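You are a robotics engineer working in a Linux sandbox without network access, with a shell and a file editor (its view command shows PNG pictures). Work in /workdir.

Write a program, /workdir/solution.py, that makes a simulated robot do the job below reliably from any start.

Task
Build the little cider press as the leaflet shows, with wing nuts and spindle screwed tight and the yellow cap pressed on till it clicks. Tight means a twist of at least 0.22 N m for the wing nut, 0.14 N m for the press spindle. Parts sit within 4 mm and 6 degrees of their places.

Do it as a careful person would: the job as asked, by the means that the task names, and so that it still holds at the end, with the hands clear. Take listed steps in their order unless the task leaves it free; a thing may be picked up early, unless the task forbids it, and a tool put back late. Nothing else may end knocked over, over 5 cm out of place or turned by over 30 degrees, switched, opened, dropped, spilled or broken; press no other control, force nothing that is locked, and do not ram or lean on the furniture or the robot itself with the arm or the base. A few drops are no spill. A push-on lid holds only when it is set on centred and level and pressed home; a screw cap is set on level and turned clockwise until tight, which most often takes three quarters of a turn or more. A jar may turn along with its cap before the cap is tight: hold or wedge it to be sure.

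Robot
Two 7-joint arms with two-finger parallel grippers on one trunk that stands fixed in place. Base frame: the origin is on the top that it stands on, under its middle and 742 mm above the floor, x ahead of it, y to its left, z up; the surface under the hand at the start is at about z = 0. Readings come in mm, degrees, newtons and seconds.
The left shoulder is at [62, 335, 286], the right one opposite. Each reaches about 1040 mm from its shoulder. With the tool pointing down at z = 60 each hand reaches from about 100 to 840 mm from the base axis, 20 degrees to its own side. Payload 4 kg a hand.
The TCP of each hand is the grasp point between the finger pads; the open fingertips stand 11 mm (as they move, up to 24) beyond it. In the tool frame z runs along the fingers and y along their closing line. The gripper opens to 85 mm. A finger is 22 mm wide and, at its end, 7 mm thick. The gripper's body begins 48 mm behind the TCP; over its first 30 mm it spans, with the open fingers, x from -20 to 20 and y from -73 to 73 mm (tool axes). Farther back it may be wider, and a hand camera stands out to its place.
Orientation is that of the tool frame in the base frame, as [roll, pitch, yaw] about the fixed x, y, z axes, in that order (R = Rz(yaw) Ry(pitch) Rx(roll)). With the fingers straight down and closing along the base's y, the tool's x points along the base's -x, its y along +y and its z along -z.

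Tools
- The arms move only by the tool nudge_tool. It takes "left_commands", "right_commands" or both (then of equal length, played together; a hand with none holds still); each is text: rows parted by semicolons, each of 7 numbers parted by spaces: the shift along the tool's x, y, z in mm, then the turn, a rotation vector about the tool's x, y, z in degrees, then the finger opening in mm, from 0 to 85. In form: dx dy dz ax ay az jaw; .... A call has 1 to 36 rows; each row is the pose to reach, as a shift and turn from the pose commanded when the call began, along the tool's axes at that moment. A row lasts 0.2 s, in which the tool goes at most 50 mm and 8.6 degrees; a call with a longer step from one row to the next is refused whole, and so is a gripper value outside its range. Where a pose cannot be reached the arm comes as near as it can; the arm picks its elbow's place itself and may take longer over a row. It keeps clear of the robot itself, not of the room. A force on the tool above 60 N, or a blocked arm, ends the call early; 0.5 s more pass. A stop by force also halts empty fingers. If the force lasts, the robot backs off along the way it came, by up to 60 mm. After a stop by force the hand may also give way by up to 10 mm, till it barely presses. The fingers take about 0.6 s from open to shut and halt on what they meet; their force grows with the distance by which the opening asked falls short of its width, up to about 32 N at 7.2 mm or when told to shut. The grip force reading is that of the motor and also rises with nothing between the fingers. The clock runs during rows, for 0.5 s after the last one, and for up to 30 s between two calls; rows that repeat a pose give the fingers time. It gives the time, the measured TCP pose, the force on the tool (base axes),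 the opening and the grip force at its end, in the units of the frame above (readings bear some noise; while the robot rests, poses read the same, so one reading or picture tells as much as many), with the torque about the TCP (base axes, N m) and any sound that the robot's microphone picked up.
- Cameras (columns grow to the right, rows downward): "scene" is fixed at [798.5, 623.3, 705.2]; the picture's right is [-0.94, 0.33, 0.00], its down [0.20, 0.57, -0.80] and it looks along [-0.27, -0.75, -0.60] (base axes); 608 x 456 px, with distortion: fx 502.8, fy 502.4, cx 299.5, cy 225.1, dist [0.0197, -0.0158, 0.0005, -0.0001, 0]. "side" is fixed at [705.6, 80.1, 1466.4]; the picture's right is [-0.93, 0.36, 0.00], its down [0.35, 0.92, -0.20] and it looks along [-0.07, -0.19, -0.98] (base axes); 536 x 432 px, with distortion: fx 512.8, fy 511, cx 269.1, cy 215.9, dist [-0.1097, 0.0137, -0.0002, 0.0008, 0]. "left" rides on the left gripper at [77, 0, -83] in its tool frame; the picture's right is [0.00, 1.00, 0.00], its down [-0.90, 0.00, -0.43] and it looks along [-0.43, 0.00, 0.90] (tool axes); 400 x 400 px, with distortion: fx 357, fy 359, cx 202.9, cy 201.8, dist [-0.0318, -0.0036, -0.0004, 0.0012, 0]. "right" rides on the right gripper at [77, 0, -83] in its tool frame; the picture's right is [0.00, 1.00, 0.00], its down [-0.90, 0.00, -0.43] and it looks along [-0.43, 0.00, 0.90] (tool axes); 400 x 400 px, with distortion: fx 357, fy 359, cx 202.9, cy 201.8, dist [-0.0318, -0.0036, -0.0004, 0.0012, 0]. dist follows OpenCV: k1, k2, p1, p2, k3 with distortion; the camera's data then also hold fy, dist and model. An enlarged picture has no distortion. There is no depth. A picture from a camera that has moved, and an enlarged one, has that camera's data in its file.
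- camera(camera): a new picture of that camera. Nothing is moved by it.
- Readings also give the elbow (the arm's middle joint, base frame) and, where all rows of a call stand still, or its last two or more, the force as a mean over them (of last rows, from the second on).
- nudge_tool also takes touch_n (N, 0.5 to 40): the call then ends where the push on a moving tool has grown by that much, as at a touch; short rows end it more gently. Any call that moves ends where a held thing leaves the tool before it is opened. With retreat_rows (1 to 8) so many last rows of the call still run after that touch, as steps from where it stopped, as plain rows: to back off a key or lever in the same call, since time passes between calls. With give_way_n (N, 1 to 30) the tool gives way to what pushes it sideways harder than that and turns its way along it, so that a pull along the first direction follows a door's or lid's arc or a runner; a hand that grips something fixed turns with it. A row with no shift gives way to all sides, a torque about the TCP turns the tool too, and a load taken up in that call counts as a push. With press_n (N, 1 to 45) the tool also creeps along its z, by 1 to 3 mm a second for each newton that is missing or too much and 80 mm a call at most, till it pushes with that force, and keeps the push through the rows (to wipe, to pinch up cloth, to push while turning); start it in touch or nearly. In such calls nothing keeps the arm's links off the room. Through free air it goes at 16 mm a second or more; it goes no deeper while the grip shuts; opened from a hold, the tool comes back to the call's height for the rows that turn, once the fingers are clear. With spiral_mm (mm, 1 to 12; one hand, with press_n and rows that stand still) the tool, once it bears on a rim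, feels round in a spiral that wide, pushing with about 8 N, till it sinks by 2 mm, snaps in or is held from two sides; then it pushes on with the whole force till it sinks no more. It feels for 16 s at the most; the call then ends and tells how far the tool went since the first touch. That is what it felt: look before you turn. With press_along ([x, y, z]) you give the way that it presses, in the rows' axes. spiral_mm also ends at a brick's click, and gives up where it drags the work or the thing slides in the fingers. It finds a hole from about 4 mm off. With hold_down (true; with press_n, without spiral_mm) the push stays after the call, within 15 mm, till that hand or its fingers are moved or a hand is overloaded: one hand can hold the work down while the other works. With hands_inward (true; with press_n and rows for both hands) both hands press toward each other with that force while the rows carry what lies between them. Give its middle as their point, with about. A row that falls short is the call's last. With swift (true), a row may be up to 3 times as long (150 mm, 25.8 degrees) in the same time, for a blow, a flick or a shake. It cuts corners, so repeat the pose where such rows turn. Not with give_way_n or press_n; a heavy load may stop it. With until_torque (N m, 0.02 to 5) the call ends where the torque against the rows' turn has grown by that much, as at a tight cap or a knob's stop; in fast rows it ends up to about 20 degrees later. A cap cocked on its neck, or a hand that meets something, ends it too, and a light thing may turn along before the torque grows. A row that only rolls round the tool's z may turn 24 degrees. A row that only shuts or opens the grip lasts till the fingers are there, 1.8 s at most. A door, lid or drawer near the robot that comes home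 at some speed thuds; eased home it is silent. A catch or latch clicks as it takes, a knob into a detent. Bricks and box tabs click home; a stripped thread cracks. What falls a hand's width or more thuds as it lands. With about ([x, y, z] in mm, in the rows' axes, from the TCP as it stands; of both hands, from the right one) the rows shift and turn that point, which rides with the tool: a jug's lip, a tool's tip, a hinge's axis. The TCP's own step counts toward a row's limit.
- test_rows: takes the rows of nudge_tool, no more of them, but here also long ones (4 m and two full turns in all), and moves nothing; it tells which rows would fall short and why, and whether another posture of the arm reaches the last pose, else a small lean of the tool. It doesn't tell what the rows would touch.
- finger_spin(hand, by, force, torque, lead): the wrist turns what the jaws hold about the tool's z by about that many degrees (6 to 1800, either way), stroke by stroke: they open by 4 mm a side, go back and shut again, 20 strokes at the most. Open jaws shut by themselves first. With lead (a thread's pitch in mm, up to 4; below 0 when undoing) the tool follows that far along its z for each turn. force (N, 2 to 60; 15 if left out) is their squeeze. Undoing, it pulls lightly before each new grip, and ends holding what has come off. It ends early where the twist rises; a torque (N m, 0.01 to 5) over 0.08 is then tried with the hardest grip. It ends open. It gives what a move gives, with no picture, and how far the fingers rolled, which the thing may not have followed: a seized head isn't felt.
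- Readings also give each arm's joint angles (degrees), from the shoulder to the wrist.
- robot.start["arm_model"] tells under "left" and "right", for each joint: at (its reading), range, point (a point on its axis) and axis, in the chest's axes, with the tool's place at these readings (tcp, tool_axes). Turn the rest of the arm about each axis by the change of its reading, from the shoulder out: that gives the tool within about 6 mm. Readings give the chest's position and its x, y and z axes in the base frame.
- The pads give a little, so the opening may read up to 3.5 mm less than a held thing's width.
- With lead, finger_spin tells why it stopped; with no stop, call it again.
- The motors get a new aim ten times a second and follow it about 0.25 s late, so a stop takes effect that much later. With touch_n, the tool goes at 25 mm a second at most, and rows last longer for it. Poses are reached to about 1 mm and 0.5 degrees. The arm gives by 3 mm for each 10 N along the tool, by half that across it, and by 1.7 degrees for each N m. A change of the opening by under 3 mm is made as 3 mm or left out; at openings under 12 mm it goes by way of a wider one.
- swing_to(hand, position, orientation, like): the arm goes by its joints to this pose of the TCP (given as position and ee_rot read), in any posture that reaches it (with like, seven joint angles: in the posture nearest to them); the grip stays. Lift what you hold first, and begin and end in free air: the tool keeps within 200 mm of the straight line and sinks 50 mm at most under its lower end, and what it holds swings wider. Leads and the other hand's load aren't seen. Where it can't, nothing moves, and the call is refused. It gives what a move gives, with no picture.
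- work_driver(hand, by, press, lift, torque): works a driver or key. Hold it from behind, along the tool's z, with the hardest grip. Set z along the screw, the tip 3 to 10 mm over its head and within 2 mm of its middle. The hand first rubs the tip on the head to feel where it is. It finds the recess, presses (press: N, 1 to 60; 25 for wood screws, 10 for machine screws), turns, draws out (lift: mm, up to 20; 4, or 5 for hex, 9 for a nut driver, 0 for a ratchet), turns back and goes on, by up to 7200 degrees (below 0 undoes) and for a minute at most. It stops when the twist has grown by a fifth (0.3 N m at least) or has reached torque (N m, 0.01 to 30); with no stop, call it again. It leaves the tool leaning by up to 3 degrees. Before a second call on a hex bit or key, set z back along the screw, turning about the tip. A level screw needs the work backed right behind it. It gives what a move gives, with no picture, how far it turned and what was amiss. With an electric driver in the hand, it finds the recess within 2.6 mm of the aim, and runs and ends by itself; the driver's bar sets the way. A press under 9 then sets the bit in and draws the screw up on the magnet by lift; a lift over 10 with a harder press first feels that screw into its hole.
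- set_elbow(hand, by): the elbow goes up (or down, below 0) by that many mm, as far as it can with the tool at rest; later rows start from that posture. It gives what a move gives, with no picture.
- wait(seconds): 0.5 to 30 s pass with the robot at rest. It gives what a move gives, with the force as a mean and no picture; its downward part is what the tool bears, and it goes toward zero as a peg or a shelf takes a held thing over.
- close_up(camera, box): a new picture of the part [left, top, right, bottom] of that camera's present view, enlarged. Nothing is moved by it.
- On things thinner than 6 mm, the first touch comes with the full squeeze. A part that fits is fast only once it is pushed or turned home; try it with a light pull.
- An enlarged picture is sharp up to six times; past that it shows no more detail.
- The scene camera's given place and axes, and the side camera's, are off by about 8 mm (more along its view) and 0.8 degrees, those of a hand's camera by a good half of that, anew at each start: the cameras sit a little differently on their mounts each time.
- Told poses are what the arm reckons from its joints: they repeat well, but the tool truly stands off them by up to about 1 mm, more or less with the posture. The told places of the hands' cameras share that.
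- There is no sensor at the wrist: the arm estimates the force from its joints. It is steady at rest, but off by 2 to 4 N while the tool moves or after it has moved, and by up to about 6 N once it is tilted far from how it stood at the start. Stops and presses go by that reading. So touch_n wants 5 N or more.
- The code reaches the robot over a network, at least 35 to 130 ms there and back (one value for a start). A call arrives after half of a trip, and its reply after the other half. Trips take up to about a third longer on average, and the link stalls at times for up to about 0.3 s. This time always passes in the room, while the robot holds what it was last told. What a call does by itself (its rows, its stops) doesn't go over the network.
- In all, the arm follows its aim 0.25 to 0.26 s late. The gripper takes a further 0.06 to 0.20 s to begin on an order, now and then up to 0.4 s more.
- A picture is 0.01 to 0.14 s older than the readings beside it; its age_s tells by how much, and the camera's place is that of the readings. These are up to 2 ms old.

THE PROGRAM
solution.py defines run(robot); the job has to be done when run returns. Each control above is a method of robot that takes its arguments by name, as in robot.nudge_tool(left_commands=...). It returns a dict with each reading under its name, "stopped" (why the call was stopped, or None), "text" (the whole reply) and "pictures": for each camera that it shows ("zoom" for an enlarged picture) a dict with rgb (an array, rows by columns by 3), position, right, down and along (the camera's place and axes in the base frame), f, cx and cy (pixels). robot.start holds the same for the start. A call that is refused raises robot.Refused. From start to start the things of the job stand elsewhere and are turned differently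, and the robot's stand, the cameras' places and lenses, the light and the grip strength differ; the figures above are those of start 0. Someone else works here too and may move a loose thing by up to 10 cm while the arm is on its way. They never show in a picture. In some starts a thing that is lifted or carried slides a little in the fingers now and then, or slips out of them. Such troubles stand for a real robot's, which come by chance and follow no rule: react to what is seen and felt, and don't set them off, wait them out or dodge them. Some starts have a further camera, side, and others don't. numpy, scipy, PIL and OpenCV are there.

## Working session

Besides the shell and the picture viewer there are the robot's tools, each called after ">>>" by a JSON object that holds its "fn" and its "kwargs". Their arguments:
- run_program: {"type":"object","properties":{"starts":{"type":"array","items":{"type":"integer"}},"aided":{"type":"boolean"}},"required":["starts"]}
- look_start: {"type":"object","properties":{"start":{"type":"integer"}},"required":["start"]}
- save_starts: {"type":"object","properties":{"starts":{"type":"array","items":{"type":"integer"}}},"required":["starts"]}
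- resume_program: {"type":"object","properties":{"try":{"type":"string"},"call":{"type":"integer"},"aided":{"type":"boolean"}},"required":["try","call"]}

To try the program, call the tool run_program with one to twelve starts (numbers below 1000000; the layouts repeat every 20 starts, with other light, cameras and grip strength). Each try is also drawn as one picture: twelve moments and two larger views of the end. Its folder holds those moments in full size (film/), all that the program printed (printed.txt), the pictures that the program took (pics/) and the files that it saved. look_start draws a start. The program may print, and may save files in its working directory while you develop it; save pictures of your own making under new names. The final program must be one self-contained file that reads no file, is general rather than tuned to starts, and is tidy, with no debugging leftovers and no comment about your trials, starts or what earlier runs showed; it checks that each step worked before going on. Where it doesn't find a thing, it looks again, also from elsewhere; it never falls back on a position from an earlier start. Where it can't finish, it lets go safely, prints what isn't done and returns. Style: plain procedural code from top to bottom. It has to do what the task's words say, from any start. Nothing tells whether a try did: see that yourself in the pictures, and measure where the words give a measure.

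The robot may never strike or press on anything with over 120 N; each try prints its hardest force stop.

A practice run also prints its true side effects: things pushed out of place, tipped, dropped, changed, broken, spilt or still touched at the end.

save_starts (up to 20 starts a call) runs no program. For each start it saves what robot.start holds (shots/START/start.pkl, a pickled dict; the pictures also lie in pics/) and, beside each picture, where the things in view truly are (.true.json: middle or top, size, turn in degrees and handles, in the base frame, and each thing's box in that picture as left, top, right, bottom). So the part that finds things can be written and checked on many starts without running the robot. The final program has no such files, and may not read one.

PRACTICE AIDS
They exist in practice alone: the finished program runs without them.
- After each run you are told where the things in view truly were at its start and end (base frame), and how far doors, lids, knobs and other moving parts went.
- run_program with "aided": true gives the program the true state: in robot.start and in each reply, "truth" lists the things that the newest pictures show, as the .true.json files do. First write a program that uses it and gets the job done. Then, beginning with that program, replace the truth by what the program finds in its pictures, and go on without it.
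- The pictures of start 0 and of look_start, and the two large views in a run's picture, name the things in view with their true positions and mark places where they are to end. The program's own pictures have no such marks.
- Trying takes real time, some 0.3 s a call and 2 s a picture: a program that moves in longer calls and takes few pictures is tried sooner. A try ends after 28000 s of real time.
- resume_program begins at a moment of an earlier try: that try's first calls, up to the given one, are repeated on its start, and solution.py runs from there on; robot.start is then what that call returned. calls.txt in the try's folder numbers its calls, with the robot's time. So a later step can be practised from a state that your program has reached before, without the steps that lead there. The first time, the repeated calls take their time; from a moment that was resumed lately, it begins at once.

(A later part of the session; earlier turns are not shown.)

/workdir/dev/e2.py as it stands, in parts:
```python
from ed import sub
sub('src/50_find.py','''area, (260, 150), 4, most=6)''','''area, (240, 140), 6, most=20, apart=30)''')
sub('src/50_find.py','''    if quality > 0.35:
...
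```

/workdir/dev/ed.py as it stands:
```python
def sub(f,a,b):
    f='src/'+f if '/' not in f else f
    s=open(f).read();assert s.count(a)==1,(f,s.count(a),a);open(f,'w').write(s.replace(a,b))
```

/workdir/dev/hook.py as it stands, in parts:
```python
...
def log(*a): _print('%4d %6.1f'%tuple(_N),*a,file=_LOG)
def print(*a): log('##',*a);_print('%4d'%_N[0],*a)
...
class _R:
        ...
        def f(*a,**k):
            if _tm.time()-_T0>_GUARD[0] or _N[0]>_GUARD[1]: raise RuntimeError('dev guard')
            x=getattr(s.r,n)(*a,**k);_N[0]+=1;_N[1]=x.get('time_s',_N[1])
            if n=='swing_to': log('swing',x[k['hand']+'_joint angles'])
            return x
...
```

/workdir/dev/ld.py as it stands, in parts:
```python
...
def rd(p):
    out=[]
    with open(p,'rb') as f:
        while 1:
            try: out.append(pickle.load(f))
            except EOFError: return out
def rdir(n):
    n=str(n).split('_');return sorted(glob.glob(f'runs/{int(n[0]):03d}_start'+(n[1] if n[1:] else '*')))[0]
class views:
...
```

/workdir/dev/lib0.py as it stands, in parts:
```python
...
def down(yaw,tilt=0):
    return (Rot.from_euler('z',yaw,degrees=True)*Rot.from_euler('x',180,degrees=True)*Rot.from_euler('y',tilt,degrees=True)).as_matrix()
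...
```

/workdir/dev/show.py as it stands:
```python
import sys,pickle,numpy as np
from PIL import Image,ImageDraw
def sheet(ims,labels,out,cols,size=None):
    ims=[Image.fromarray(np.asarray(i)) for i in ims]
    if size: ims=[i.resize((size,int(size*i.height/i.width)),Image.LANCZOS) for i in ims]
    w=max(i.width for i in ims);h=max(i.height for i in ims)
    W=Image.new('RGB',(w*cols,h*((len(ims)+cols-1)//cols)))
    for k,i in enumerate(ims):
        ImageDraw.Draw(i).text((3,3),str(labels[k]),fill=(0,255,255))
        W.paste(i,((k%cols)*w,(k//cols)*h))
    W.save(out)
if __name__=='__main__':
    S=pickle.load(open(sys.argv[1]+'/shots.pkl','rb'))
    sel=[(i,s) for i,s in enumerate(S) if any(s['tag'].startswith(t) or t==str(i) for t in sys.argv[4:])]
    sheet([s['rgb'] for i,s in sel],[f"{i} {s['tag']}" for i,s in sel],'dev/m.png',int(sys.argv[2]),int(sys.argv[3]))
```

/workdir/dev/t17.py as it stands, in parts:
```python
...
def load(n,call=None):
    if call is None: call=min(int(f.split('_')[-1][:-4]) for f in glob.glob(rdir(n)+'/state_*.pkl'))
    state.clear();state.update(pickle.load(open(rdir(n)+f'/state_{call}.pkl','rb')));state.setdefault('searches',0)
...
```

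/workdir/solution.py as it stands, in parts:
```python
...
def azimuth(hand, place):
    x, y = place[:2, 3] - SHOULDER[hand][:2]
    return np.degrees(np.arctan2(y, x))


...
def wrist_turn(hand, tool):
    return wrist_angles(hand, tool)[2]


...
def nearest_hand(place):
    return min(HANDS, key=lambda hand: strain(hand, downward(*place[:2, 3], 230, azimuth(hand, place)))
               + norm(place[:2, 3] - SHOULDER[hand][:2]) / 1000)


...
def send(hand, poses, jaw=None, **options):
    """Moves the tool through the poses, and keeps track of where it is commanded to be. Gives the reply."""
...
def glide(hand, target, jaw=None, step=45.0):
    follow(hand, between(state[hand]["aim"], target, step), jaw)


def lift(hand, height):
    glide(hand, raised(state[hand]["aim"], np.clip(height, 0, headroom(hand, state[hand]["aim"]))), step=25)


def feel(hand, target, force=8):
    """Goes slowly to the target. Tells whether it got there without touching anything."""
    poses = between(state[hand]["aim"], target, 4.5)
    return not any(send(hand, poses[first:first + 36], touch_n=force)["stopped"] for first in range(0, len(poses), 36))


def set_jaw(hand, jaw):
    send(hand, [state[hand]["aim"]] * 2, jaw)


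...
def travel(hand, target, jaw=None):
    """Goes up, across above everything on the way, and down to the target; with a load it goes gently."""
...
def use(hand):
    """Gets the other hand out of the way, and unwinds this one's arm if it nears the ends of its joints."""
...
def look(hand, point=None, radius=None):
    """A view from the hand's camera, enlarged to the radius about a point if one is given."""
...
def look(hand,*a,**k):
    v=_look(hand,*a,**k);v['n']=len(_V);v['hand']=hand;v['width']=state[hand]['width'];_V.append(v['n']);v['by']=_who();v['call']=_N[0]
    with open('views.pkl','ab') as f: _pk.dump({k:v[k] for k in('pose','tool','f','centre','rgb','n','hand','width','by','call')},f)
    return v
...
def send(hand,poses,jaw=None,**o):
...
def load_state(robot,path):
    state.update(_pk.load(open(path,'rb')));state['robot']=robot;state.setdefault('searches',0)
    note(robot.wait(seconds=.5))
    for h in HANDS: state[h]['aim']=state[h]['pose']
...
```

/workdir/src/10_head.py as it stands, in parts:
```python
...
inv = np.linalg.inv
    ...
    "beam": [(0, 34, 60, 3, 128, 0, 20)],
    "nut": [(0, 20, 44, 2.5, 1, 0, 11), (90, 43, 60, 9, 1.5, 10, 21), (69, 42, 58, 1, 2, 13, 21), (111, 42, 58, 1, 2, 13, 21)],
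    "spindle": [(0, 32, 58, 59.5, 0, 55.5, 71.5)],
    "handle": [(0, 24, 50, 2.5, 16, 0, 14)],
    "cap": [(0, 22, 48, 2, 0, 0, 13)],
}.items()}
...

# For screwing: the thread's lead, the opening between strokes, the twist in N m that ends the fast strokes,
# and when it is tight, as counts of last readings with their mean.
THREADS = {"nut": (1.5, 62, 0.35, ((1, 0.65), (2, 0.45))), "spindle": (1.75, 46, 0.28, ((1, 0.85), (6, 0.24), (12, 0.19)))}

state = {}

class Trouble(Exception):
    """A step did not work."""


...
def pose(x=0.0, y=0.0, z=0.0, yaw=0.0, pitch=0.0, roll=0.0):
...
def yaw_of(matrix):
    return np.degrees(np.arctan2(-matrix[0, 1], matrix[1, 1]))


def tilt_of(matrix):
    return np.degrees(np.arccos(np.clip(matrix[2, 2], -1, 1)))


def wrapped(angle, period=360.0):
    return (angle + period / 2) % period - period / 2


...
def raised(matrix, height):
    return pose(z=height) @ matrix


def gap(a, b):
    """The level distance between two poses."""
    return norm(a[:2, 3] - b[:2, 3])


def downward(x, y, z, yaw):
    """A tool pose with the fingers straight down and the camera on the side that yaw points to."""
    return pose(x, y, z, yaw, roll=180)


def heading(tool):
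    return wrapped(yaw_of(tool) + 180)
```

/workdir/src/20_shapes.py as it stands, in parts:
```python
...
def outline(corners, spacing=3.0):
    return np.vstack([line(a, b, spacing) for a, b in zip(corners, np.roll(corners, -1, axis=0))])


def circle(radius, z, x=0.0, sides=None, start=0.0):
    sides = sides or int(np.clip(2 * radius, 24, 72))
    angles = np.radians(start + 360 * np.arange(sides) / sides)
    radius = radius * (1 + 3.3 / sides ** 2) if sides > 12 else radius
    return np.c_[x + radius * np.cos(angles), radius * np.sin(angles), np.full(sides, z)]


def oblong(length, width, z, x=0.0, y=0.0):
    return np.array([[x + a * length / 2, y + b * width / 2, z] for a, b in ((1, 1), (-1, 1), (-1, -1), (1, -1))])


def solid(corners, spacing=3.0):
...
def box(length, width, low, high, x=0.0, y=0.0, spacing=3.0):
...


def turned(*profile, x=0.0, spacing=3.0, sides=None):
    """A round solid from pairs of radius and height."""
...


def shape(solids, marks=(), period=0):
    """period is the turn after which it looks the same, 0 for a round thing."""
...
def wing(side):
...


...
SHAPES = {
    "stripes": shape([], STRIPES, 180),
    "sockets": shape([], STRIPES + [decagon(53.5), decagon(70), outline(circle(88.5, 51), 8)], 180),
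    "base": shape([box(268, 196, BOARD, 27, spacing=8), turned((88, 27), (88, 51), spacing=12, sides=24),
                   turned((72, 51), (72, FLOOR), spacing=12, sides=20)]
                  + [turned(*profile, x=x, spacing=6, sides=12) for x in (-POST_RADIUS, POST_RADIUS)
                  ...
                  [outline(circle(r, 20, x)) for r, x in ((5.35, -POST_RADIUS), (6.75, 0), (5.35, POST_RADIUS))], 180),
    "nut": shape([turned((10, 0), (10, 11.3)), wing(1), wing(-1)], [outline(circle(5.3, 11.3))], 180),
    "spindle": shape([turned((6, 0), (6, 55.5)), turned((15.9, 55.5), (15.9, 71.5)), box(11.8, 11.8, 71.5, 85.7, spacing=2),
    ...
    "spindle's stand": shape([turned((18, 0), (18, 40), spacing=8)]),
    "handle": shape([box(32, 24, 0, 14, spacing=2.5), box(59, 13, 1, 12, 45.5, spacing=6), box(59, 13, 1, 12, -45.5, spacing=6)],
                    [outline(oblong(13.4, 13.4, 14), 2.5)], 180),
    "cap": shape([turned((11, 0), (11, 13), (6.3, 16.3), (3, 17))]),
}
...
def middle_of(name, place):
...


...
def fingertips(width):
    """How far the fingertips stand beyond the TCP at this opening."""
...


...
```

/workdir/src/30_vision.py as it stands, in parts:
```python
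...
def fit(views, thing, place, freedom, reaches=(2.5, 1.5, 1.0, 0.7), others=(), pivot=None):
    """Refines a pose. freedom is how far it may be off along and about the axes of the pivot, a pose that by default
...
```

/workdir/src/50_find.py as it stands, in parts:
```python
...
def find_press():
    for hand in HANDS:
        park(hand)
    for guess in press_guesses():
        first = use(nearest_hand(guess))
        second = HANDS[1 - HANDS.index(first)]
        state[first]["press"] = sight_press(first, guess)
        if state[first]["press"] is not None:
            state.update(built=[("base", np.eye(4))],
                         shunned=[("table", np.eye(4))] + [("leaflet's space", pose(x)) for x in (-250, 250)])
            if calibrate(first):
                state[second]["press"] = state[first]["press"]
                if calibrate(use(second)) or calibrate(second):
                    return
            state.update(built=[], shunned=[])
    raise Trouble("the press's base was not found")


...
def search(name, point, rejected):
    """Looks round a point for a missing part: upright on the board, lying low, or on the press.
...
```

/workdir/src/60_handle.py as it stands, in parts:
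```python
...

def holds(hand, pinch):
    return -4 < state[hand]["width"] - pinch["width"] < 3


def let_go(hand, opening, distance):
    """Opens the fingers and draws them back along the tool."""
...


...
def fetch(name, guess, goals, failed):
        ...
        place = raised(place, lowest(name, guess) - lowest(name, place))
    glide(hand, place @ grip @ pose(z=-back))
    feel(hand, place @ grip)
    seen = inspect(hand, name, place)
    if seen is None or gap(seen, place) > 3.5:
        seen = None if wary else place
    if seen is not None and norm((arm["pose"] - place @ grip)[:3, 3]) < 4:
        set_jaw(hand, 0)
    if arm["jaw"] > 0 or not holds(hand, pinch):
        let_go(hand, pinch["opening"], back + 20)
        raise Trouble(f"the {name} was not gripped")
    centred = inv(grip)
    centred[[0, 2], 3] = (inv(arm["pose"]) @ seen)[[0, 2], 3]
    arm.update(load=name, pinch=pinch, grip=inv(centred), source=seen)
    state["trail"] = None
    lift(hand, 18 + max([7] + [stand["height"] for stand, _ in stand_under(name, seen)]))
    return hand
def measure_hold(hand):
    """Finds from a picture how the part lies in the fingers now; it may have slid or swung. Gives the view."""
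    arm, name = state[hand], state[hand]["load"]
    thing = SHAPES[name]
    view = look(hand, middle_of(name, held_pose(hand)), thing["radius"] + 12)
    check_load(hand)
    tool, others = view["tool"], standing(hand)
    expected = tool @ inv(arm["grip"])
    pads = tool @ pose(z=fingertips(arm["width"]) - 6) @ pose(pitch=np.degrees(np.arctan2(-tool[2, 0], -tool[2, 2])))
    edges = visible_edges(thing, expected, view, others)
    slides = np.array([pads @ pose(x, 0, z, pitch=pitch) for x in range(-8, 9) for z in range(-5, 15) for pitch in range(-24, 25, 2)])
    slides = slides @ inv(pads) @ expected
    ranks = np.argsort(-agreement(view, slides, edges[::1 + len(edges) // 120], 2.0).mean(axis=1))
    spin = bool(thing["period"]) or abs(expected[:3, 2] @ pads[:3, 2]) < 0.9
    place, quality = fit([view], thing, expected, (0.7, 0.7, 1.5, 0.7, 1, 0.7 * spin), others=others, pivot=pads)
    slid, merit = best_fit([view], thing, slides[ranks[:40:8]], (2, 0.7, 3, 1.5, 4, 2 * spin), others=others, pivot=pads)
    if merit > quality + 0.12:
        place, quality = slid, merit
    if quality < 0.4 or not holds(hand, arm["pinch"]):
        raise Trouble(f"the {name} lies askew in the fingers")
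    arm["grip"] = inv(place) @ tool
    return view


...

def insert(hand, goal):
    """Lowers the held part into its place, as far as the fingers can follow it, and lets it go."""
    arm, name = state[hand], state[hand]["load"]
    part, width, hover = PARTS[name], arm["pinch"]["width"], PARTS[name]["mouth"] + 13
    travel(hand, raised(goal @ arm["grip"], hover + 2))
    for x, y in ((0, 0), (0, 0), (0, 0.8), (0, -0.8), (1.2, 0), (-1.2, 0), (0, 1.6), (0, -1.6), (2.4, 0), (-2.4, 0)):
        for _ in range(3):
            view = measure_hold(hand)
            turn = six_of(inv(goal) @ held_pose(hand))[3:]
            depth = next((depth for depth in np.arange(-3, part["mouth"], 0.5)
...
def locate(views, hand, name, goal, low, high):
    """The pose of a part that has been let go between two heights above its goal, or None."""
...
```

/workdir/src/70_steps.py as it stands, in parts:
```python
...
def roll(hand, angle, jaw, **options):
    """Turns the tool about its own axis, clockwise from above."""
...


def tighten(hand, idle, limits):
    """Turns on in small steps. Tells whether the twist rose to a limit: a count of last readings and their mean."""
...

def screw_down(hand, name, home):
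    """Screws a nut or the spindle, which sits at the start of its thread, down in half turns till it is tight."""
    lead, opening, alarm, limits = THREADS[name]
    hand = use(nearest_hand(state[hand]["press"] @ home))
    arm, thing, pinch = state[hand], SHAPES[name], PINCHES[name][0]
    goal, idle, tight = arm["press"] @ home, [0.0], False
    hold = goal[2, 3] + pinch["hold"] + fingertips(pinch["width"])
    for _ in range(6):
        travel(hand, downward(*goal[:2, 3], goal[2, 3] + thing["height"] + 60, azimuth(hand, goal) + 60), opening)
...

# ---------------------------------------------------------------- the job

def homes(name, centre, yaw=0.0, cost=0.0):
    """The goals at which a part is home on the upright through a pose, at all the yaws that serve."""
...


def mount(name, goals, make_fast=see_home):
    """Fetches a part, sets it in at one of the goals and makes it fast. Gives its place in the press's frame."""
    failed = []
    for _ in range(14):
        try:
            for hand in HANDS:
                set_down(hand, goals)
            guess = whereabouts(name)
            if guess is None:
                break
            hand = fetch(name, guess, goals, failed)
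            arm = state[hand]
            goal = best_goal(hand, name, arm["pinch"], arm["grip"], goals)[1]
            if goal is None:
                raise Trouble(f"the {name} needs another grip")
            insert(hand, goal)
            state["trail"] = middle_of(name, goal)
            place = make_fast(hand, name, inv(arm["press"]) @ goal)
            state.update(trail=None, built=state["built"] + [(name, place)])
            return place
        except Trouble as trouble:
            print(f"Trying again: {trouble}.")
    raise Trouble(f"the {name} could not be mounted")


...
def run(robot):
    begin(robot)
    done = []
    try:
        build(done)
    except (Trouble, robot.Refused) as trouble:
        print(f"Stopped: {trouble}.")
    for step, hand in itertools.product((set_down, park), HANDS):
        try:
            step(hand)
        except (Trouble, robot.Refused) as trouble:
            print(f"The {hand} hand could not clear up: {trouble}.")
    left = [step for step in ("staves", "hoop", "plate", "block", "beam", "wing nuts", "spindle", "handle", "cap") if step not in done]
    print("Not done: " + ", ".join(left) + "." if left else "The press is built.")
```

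View /workdir/dev/m.png

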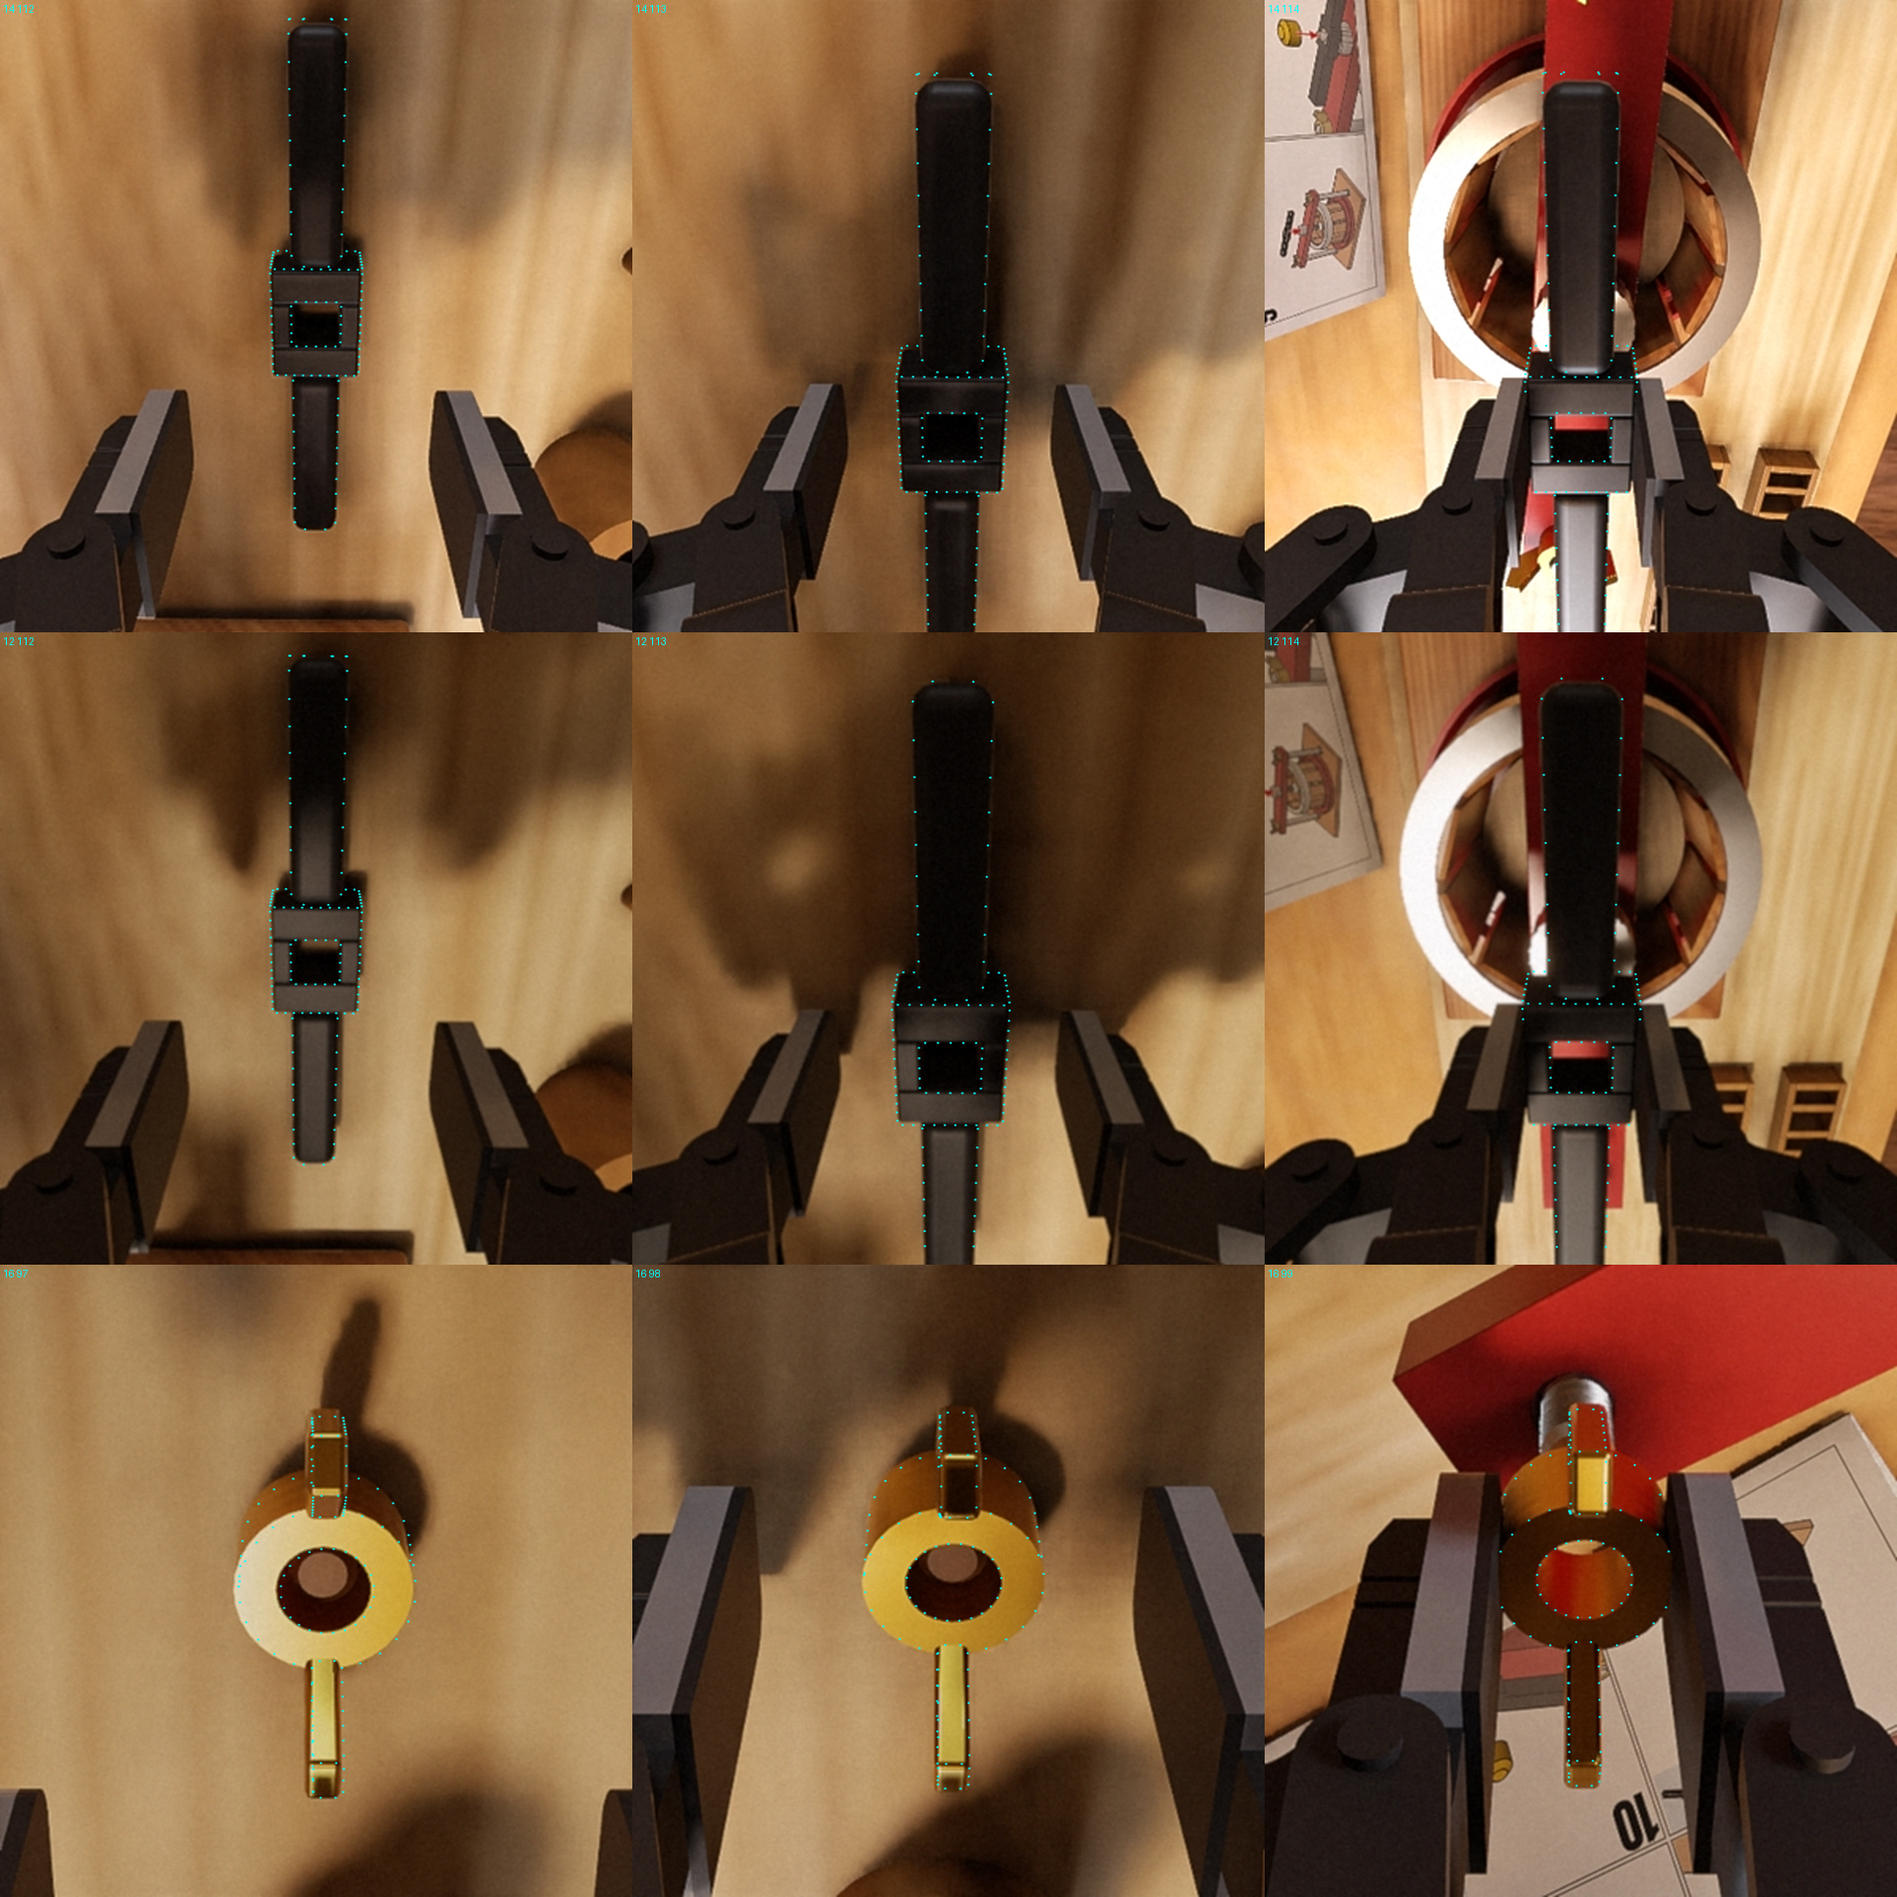

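```bash
cd /workdir; grep -ho "'name': '[a-z ]*\(handle\|cap\|spindle\|block\|plate\|beam\|hoop\)[a-z ]*', [^}]*" /dev/null; python3 - <<'E'
import json,glob
seen=set()
for x in sorted(glob.glob('shots/*/pics/*.true.json')):
    d=json.load(open(x))
    for t in (d if isinstance(d,list) else d.get('things',d)):
        if t['name'] not in seen: seen.add(t['name']);print({k:v for k,v in t.items() if k!='box'})
E
cat > dev/t27.py <<'E'
from ld import *
def data(name):
    out=[]
    for s in (18,12,16,17,8,9,14,19):
        n=f'24_{s}';V=views(n);L=open(rdir(n)+'/log.txt').read().split('===== '+name,1)[1]
        m=re.search(r'measure_hold .* v\[(\d+)\]',L);ids=[int(x) for x in re.findall(r'inspect \w+ '+name+r' .* v\[(\d+)\]',L[:m.start()])[-2:]]+[int(m[1])]
        F=rd(rdir(n)+'/fits.pkl');P=max([f for f in F if f['views']==[ids[1]]],key=lambda f:f['q'])['place']
        H=[f for f in F if f['views']==[ids[2]]][0]['start']
        out.append((V[ids[1]],P,V[ids[2]],H))
    return out
def test(D,thing,label):
    R=[]
    for v,P,w,H in D:
        Q,q0=fit([v],thing,P,(3,3,.1,.1,.1,4*bool(thing['period'])))
        E=H@inv(P)@Q;tool=w['tool'];pads=tool@pose(z=fingertips(w['width'])-6)
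        A,qa=fit([w],thing,E,(0.7,0.7,1.5,0.7,1,.7),pivot=pads)
        B,qb=fit([w],thing,E,(2,0.7,3,1.5,4,2),pivot=pads,reaches=(2.5,1.5,1,.7,.7,.7))
        C,qc=fit([w],thing,tool@pose(-2.5,0,3)@inv(tool)@E,(2,0.7,3,1.5,4,2),pivot=pads)
        if qc>qb: B,qb=C,qc
        R.append(np.r_[((Q-P)[:3,3]@tool[:3,:3])[0]*0+((E-H)[:3,3]@tool[:3,:3])[0],((B-E)[:3,3]@tool[:3,:3])[[0,2]],q0,qa,qb])
    R=np.array(R);print(label,'regrip x %.2f free x %.2f z %.2f q %.2f %.2f %.2f'%tuple(R.mean(0)),'sd',R.std(0)[1:3],flush=True)
if 'handle' in sys.argv:
  D=data('handle')
  for end,w,lo,hi,hl,hw,hole in((75,13,1,12,32,24,13.4),(74,13,1,12,32,24,13.4),(74,13,3,10,32,24,13.4),(73.5,13,3,10,32,24,13.4),(74,13,3,10,31.4,23.4,13.4),(74,12.6,3,11,31.4,23.4,13.),(74,13,2,11,31.6,23.6,13.)):
    test(D,shape([box(hl,hw,0,14,spacing=2.5)]+[box(end-16,w,lo,hi,k*(end+16)/2,spacing=6) for k in(-1,1)],[outline(oblong(hole,hole,14),2.5)],180),(end,w,lo,hi,hl,hw,hole))
if 'cap' in sys.argv:
  D=data('cap')
  for h in(13,14): test(D,shape([turned((11,0),(11,h),(6.3,h+3.3),(3,h+4))]),h)
if 'nut' in sys.argv:
  D=data('nut')
  for h,up,r in((11.3,0,5.3),(12,0,5.3),(12,.7,5.3),(12,1,5.3),(11.3,1,5.3),(12,1,5.2)):
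    W=lambda side:solid([[side * x, y, z+up] for x, z in ((9, 2.5), (19.5, 7.5), (21.8, 20), (16, 22), (9, 11)) for y in (-1.7, 1.7)], 2)
    test(D,shape([turned((10,0),(10,h)),W(1),W(-1)],[outline(circle(r,h))],180),(h,up,r))
E
timeout 550 python3 dev/t27.py handle cap nut
```

```text
{'name': 'oak stave', 'centre': [627.0, -530.0, 65.0], 'size': [12.0, 30.0, 105.0], 'yaw': 90.0, 'tilt': 0, 'foot_top_z': [12.0, 117.0]}
{'name': 'steel hoop', 'centre': [430.0, -435.0, 24.0], 'size': [151.0, 151.0, 23.0], 'yaw': 90.0, 'tilt': 0, 'foot_top_z': [12.0, 35.0]}
{'name': 'pressing plate', 'centre': [410.0, 85.0, 41.0], 'size': [104.0, 104.0, 58.0], 'yaw': 90.0, 'tilt': 0, 'foot_top_z': [12.0, 70.0]}
{'name': 'pressing block', 'centre': [395.0, 220.0, 40.0], 'size': [68.0, 40.0, 56.0], 'yaw': 90.0, 'tilt': 0, 'foot_top_z': [12.0, 68.0]}
{'name': 'cross beam', 'centre': [615.0, -145.0, 22.0], 'size': [256.0, 34.0, 20.0], 'yaw': 90.0, 'tilt': 0, 'foot_top_z': [12.0, 32.0]}
{'name': 'press handle', 'centre': [515.0, 115.0, 19.0], 'size': [150.0, 24.0, 14.0], 'yaw': 90.0, 'tilt': 0, 'foot_top_z': [12.0, 26.0]}
{'name': 'wing nut', 'centre': [605.0, 130.0, 24.0], 'size': [44.0, 20.0, 23.0], 'yaw': 90.0, 'tilt': 0, 'foot_top_z': [12.0, 35.0]}
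(75, 13, 1, 12, 32, 24, 13.4) regrip x 0.01 free x -1.94 z 1.86 q 0.77 0.71 0.77 sd [0.93 0.76]
(74, 13, 1, 12, 32, 24, 13.4) regrip x -0.05 free x -2.02 z 2.07 q 0.79 0.68 0.77 sd [0.38 0.41]
(74, 13, 3, 10, 32, 24, 13.4) regrip x -0.01 free x -1.60 z 1.59 q 0.78 0.66 0.76 sd [0.81 0.79]
(73.5, 13, 3, 10, 32, 24, 13.4) regrip x 0.05 free x -1.53 z 1.42 q 0.77 0.66 0.75 sd [0.49 0.55]
(74, 13, 3, 10, 31.4, 23.4, 13.4) regrip x -0.23 free x -0.66 z 0.53 q 0.79 0.75 0.77 sd [1.2  0.98]
(74, 12.6, 3, 11, 31.4, 23.4, 13.0) regrip x -0.12 free x -0.26 z -0.04 q 0.78 0.71 0.72 sd [1.19 1.01]
(74, 13, 2, 11, 31.6, 23.6, 13.0) regrip x -0.05 free x -1.35 z 1.16 q 0.78 0.70 0.75 sd [0.89 0.88]
13 regrip x 0.00 free x 1.12 z -1.11 q 0.78 0.60 0.71 sd [0.11 0.17]
14 regrip x 0.66 free x 0.13 z -0.06 q 1.01 0.80 0.81 sd [0.13 0.16]
(11.3, 0, 5.3) regrip x 0.01 free x 0.90 z -1.03 q 0.87 0.79 0.81 sd [0.15 0.11]
(12, 0, 5.3) regrip x 0.51 free x 0.18 z -0.26 q 0.81 0.73 0.73 sd [0.4  0.59]
(12, 0.7, 5.3) regrip x 0.52 free x -0.01 z -0.01 q 0.89 0.81 0.83 sd [0.59 0.56]
(12, 1, 5.3) regrip x 0.54 free x -0.37 z 0.44 q 0.88 0.76 0.78 sd [0.75 0.87]
(11.3, 1, 5.3) regrip x 0.06 free x -0.15 z 0.04 q 0.76 0.67 0.68 sd [0.76 0.79]
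(12, 1, 5.2) regrip x 0.54 free x -0.00 z 0.00 q 0.87 0.73 0.73 sd [0.48 0.62]
```

```bash
cd /workdir; cat dev/ed.py; cp -r src old/src_024; cat > /tmp/e1.py <<'E'
from ed import sub
sub('src/20_shapes.py','((9, 2.5), (19.5, 7.5), (21.8, 20), (16, 22), (9, 11))','((9, 3.2), (19.5, 8.2), (21.8, 20.7), (16, 22.7), (9, 11.7))')
sub('src/20_shapes.py','shape([turned((10, 0), (10, 11.3)), wing(1), wing(-1)], [outline(circle(5.3, 11.3))], 180)','shape([turned((10, 0), (10, 12)), wing(1), wing(-1)], [outline(circle(5.3, 12))], 180)')
sub('src/20_shapes.py','shape([box(32, 24, 0, 14, spacing=2.5), box(59, 13, 1, 12, 45.5, spacing=6), box(59, 13, 1, 12, -45.5, spacing=6)],','shape([box(31.4, 23.4, 0, 14, spacing=2.5), box(58, 13, 3, 11, 45, spacing=6), box(58, 13, 3, 11, -45, spacing=6)],')
sub('src/20_shapes.py','turned((11, 0), (11, 13), (6.3, 16.3), (3, 17))','turned((11, 0), (11, 14), (6.3, 17.3), (3, 18))')
sub('src/10_head.py','"cap": [(0, 22, 48, 2, 0, 0, 13)]','"cap": [(0, 22, 48, 2, 0, 0, 14)]')
sub('src/10_head.py','"nut": [(0, 20, 44, 2.5, 1, 0, 11), (90, 43, 60, 9, 1.5, 10, 21), (69, 42, 58, 1, 2, 13, 21), (111, 42, 58, 1, 2, 13, 21)]','"nut": [(0, 20, 44, 2.5, 1, 0, 12), (90, 43, 60, 9, 1.5, 10, 21), (69, 42, 58, 1, 2, 13, 22), (111, 42, 58, 1, 2, 13, 22)]')
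sub('src/10_head.py','''# For screwing: the thread's lead, the opening between strokes, the twist in N m that ends the fast strokes,
# and when it is tight, as counts of last readings with their mean.
THREADS = {"nut": (1.5, 62, 0.35, ((1, 0.65), (2, 0.45))), "spindle": (1.75, 46, 0.28, ((1, 0.85), (6, 0.24), (12, 0.19)))}
''','''# For screwing: the thread's lead; the twist in N m that ends the fast strokes; when it is tight, as counts of last
# readings with their mean; and the width, opening and fingertips' height of the pinch while it is loose and once it
# is seated. The pads may slip on the spindle's round head, so it is tightened by its square.
THREADS = {
    "nut": {"lead": 1.5, "alarm": 0.35, "limits": ((1, 0.7), (2, 0.48)), "loose": (20, 62, 2.5), "seated": (20, 62, 2.5)},
    "spindle": {"lead": 1.75, "alarm": 0.28, "limits": ((1, 0.65), (2, 0.42), (5, 0.3)), "loose": (32, 46, 59.5), "seated": (12, 34, 74.5)},
}
''')
sub('src/10_head.py','''class Trouble(Exception):
    """A step did not work."""
''','''class Failure(Exception):
    """A step cannot be done."""


class Trouble(Failure):
    """A step did not work, and may be tried again."""
''')
s=open('src/70_steps.py').read()
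a=s.index('def screw_down');b=s.index('# ---------------------------------------------------------------- the job')
s=s[:a]+'''def spin_down(hand, name, height):
    """Turns a part that stands so high on its thread in fast half turns, till the twist rises or it must be down.
    Gives the twists that were read while it ran free."""
    arm, thread, idle = state[hand], THREADS[name], []
    (width, opening, _), (x, y, z) = thread["loose"], arm["aim"][:3, 3] - [0, 0, max(0, height)]
    while True:
        set_jaw(hand, 0)
        angle = wrist_turn(hand, arm["aim"]) + 90
        height -= angle / 360 * thread["lead"]
        if not holds(hand, width) or roll(hand, angle, 0, until_torque=thread["alarm"])["stopped"] or height < -0.6:
            return idle
        idle.append(arm["torque"][2])
        set_jaw(hand, opening)
        roll(hand, -180, opening)
        glide(hand, downward(x, y, z + max(0, height), heading(arm["aim"])))


def screw_down(hand, name, home):
    """Screws a nut or the spindle from the start of its thread down to its seat, grips it anew and tightens it."""
    hand = use(nearest_hand(state[hand]["press"] @ home))
    arm, thing, thread = state[hand], SHAPES[name], THREADS[name]
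    goal, idle, stage = arm["press"] @ home, [0.0], "loose"
    for _ in range(12):
        travel(hand, downward(*goal[:2, 3], goal[2, 3] + thing["height"] + 60, azimuth(hand, goal) + 60), thread["loose"][1])
        view = look(hand, middle_of(name, goal) + [0, 0, 5 + thing["height"] / 5], thing["radius"] + 10)
        place = locate([view], hand, name, goal, -1, 12)
        if place is None or gap(place, goal) > 2.5 or tilt_of(place) > 6:
            raise Trouble(f"the {name} is not on its thread")
        height = place[2, 3] - goal[2, 3]
        stage = stage if height < 2 else "loose"
        if stage == "tight":
            return inv(arm["press"]) @ pose(*place[:2, 3], goal[2, 3], yaw_of(place))
        width, opening, hold = thread[stage]
        tools = [downward(*place[:2, 3], goal[2, 3] + max(0, height) + hold + fingertips(width), yaw_of(place) + yaw)
                 for yaw in range(0, 360, thing["period"])]
        tool = min(tools, key=lambda tool: abs(wrist_turn(hand, tool) - 30))
        glide(hand, raised(tool, 25), opening)
        there = feel(hand, tool)
        if there and stage == "loose":
            idle += spin_down(hand, name, height)
            stage = "seated"
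        elif there:
            set_jaw(hand, 0)
            stage = "tight" if holds(hand, width) and tighten(hand, np.median(idle), thread["limits"]) else "loose"
        let_go(hand, opening, 30)
    raise Failure(f"the {name} does not come tight")


def clicked():
    return "snap" in state["sounds"] or "click" in state["sounds"]


def press_on(hand, name, home):
    """Pushes the cap down with the shut fingertips, step by step, till it clicks; it may have done so as it was set on."""
    hand = use(nearest_hand(state[hand]["press"] @ home))
    arm, thing = state[hand], SHAPES[name]
    goal = arm["press"] @ home
    for pushes in itertools.count():
        travel(hand, downward(*goal[:2, 3], goal[2, 3] + thing["height"] + 70, azimuth(hand, goal)), 48)
        place = locate([look(hand, middle_of(name, goal), thing["radius"] + 10)], hand, name, goal, -1, 8)
        if place is None or gap(place, goal) > 2.5:
            raise Trouble(f"the {name} is not on the spindle")
        if clicked():
            return home
        if pushes == 2:
            raise Failure(f"the {name} did not click")
        target = downward(*place[:2, 3], goal[2, 3] + thing["height"] + fingertips(0), heading(arm["aim"]))
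        glide(hand, raised(target, 25), 0)
        glide(hand, raised(target, 10))
        idle = arm["force"][2]
        feel(hand, raised(target, -10), 6)
        for _ in range(30):
            if clicked() or arm["force"][2] - idle > 50 or send(hand, [raised(arm["aim"], -1), *[raised(arm["aim"], -2)] * 3])["stopped"]:
                break
        lift(hand, arm["pose"][2, 3] - arm["aim"][2, 3] + 40)


'''+s[b:]
s=s.replace('''    except (Trouble, robot.Refused) as trouble:
        print(f"Stopped''','''    except (Failure, robot.Refused) as trouble:
        print(f"Stopped''').replace('''    raise Trouble(f"the {name} could not be mounted")''','''    raise Failure(f"the {name} could not be mounted")''').replace('''            insert(hand, goal)
''','''            state["sounds"] = ""
            insert(hand, goal)
''')
open('src/70_steps.py','w').write(s)
sub('src/60_handle.py','''def holds(hand, pinch):
    return -4 < state[hand]["width"] - pinch["width"] < 3''','''def holds(hand, width):
    return -4 < state[hand]["width"] - width < 3''')
sub('src/60_handle.py','not holds(hand, pinch):','not holds(hand, pinch["width"]):')
sub('src/60_handle.py','not holds(hand, arm["pinch"]):','not holds(hand, arm["pinch"]["width"]):')
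sub('src/50_find.py','raise Trouble("the press\'s base was not found")','raise Failure("the press\'s base was not found")')
E
PYTHONPATH=dev python3 /tmp/e1.py; grep -n "holds(" src/*; cat > dev/x13.py <<'E'

def build(done):
    load_state(state['robot'],'/workdir/runs/024_start8/state_618.pkl')
    beam=[p for n,p in state['built'] if n=='beam'][0]
    spindle = mount("spindle", homes("spindle", beam, 2), screw_down)
    mount("handle", homes("handle", spindle, wrapped(yaw_of(spindle), 90)))
    mount("cap", homes("cap", spindle), press_on)
_begin=begin
def begin(robot):
    state.update(robot=robot)
E
python3 dev/build.py hook x13; python3 -m pyflakes solution.py 2>/dev/null | head; sed -n 615,622p runs/024_start8/calls.txt | cut -c1-150; ls runs/024_start8
```

```text
def sub(f,a,b):
    f='src/'+f if '/' not in f else f
    s=open(f).read();assert s.count(a)==1,(f,s.count(a),a);open(f,'w').write(s.replace(a,b))
src/60_handle.py:124:def holds(hand, width):
src/60_handle.py:191:    if arm["jaw"] > 0 or not holds(hand, pinch["width"]):
src/60_handle.py:220:    if quality < 0.4 or not holds(hand, arm["pinch"]["width"]):
src/70_steps.py:44:        if not holds(hand, width) or roll(hand, angle, 0, until_torque=thread["alarm"])["stopped"] or height < -0.6:
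src/70_steps.py:78:            stage = "tight" if holds(hand, width) and tighten(hand, np.median(idle), thread["limits"]) else "loose"
1734 lines
615 1055.2 s nudge_tool
616 1056.5 s nudge_tool
617 1057.6 s wait
618 1057.6 s close_up
619 1063.2 s nudge_tool
620 1068.0 s nudge_tool
621 1069.0 s wait
622 1069.1 s close_up
calls.txt
film
film.png
fits.pkl
log.txt
pics
printed.txt
solution.py
state.pkl
state_134.pkl
state_326.pkl
state_350.pkl
state_377.pkl
state_401.pkl
state_425.pkl
state_524.pkl
state_618.pkl
state_793.pkl
state_812.pkl
views.pkl
```

>>> {"fn": "resume_program", "kwargs": {"try": "024_start8", "call": 618}}

```text
start 8: the program ran to its end; ended at 1582 s after 333 calls; force stops 0; side effects: none; picture: runs/025_start8/film.png
truly, at the start (base frame, mm): oak stave middle [281.0, -323.0, 65.0], turned 45.0 degrees; oak stave middle [313.0, -291.0, 65.0], turned 45.0 degrees; oak stave middle [346.0, -258.0, 65.0], turned 45.0 degrees; oak stave middle [378.0, -225.0, 65.0], turned 45.0 degrees; oak stave middle [411.0, -193.0, 65.0], turned 45.0 degrees; oak stave middle [233.0, -275.0, 65.0], turned 45.0 degrees; oak stave middle [265.0, -242.0, 65.0], turned 45.0 degrees; oak stave middle [298.0, -210.0, 65.0], turned 45.0 degrees; oak stave middle [330.0, -177.0, 65.0], turned 45.0 degrees; oak stave middle [363.0, -145.0, 65.0], turned 45.0 degrees; steel hoop middle [209.0, -117.0, 24.0], turned 45.0 degrees; pressing plate middle [562.0, 265.0, 41.0], turned 45.0 degrees; pressing block middle [647.0, 371.0, 40.0], turned 45.0 degrees; cross beam middle [544.0, -42.0, 22.0], turned 45.0 degrees; press handle middle [658.0, 212.0, 19.0], turned 45.0 degrees; wing nut middle [732.0, 159.0, 24.0], turned 45.0 degrees
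truly, at the end (base frame, mm): oak stave middle [422.0, 12.0, 91.0], turned 81.0 degrees; oak stave middle [389.0, 29.0, 91.0], turned 45.0 degrees; oak stave middle [485.0, 44.0, 91.0], turned -27.0 degrees; oak stave middle [491.0, 81.0, 91.0], turned 9.0 degrees; oak stave middle [441.0, 130.0, 91.0], turned 81.0 degrees; oak stave middle [459.0, 18.0, 91.0], turned 117.0 degrees; oak stave middle [372.0, 62.0, 91.0], turned 9.0 degrees; oak stave middle [378.0, 99.0, 91.0], turned -27.0 degrees; oak stave middle [404.0, 124.0, 91.0], turned 117.0 degrees; oak stave middle [474.0, 113.0, 91.0], turned -135.0 degrees; steel hoop middle [431.0, 71.0, 135.0], turned -103.0 degrees; pressing plate middle [432.0, 71.0, 87.0], turned 39.0 degrees; pressing block middle [432.0, 71.0, 100.0], turned 45.0 degrees; cross beam middle [432.0, 71.0, 180.0], turned 45.0 degrees; press handle middle [658.0, 212.0, 19.0], turned 45.0 degrees; wing nut middle [508.0, 147.0, 201.0], turned -102.0 degrees
 331 Stopped: the spindle does not come tight.
 333 Not done: staves, hoop, plate, block, beam, wing nuts, spindle, handle, cap.
```

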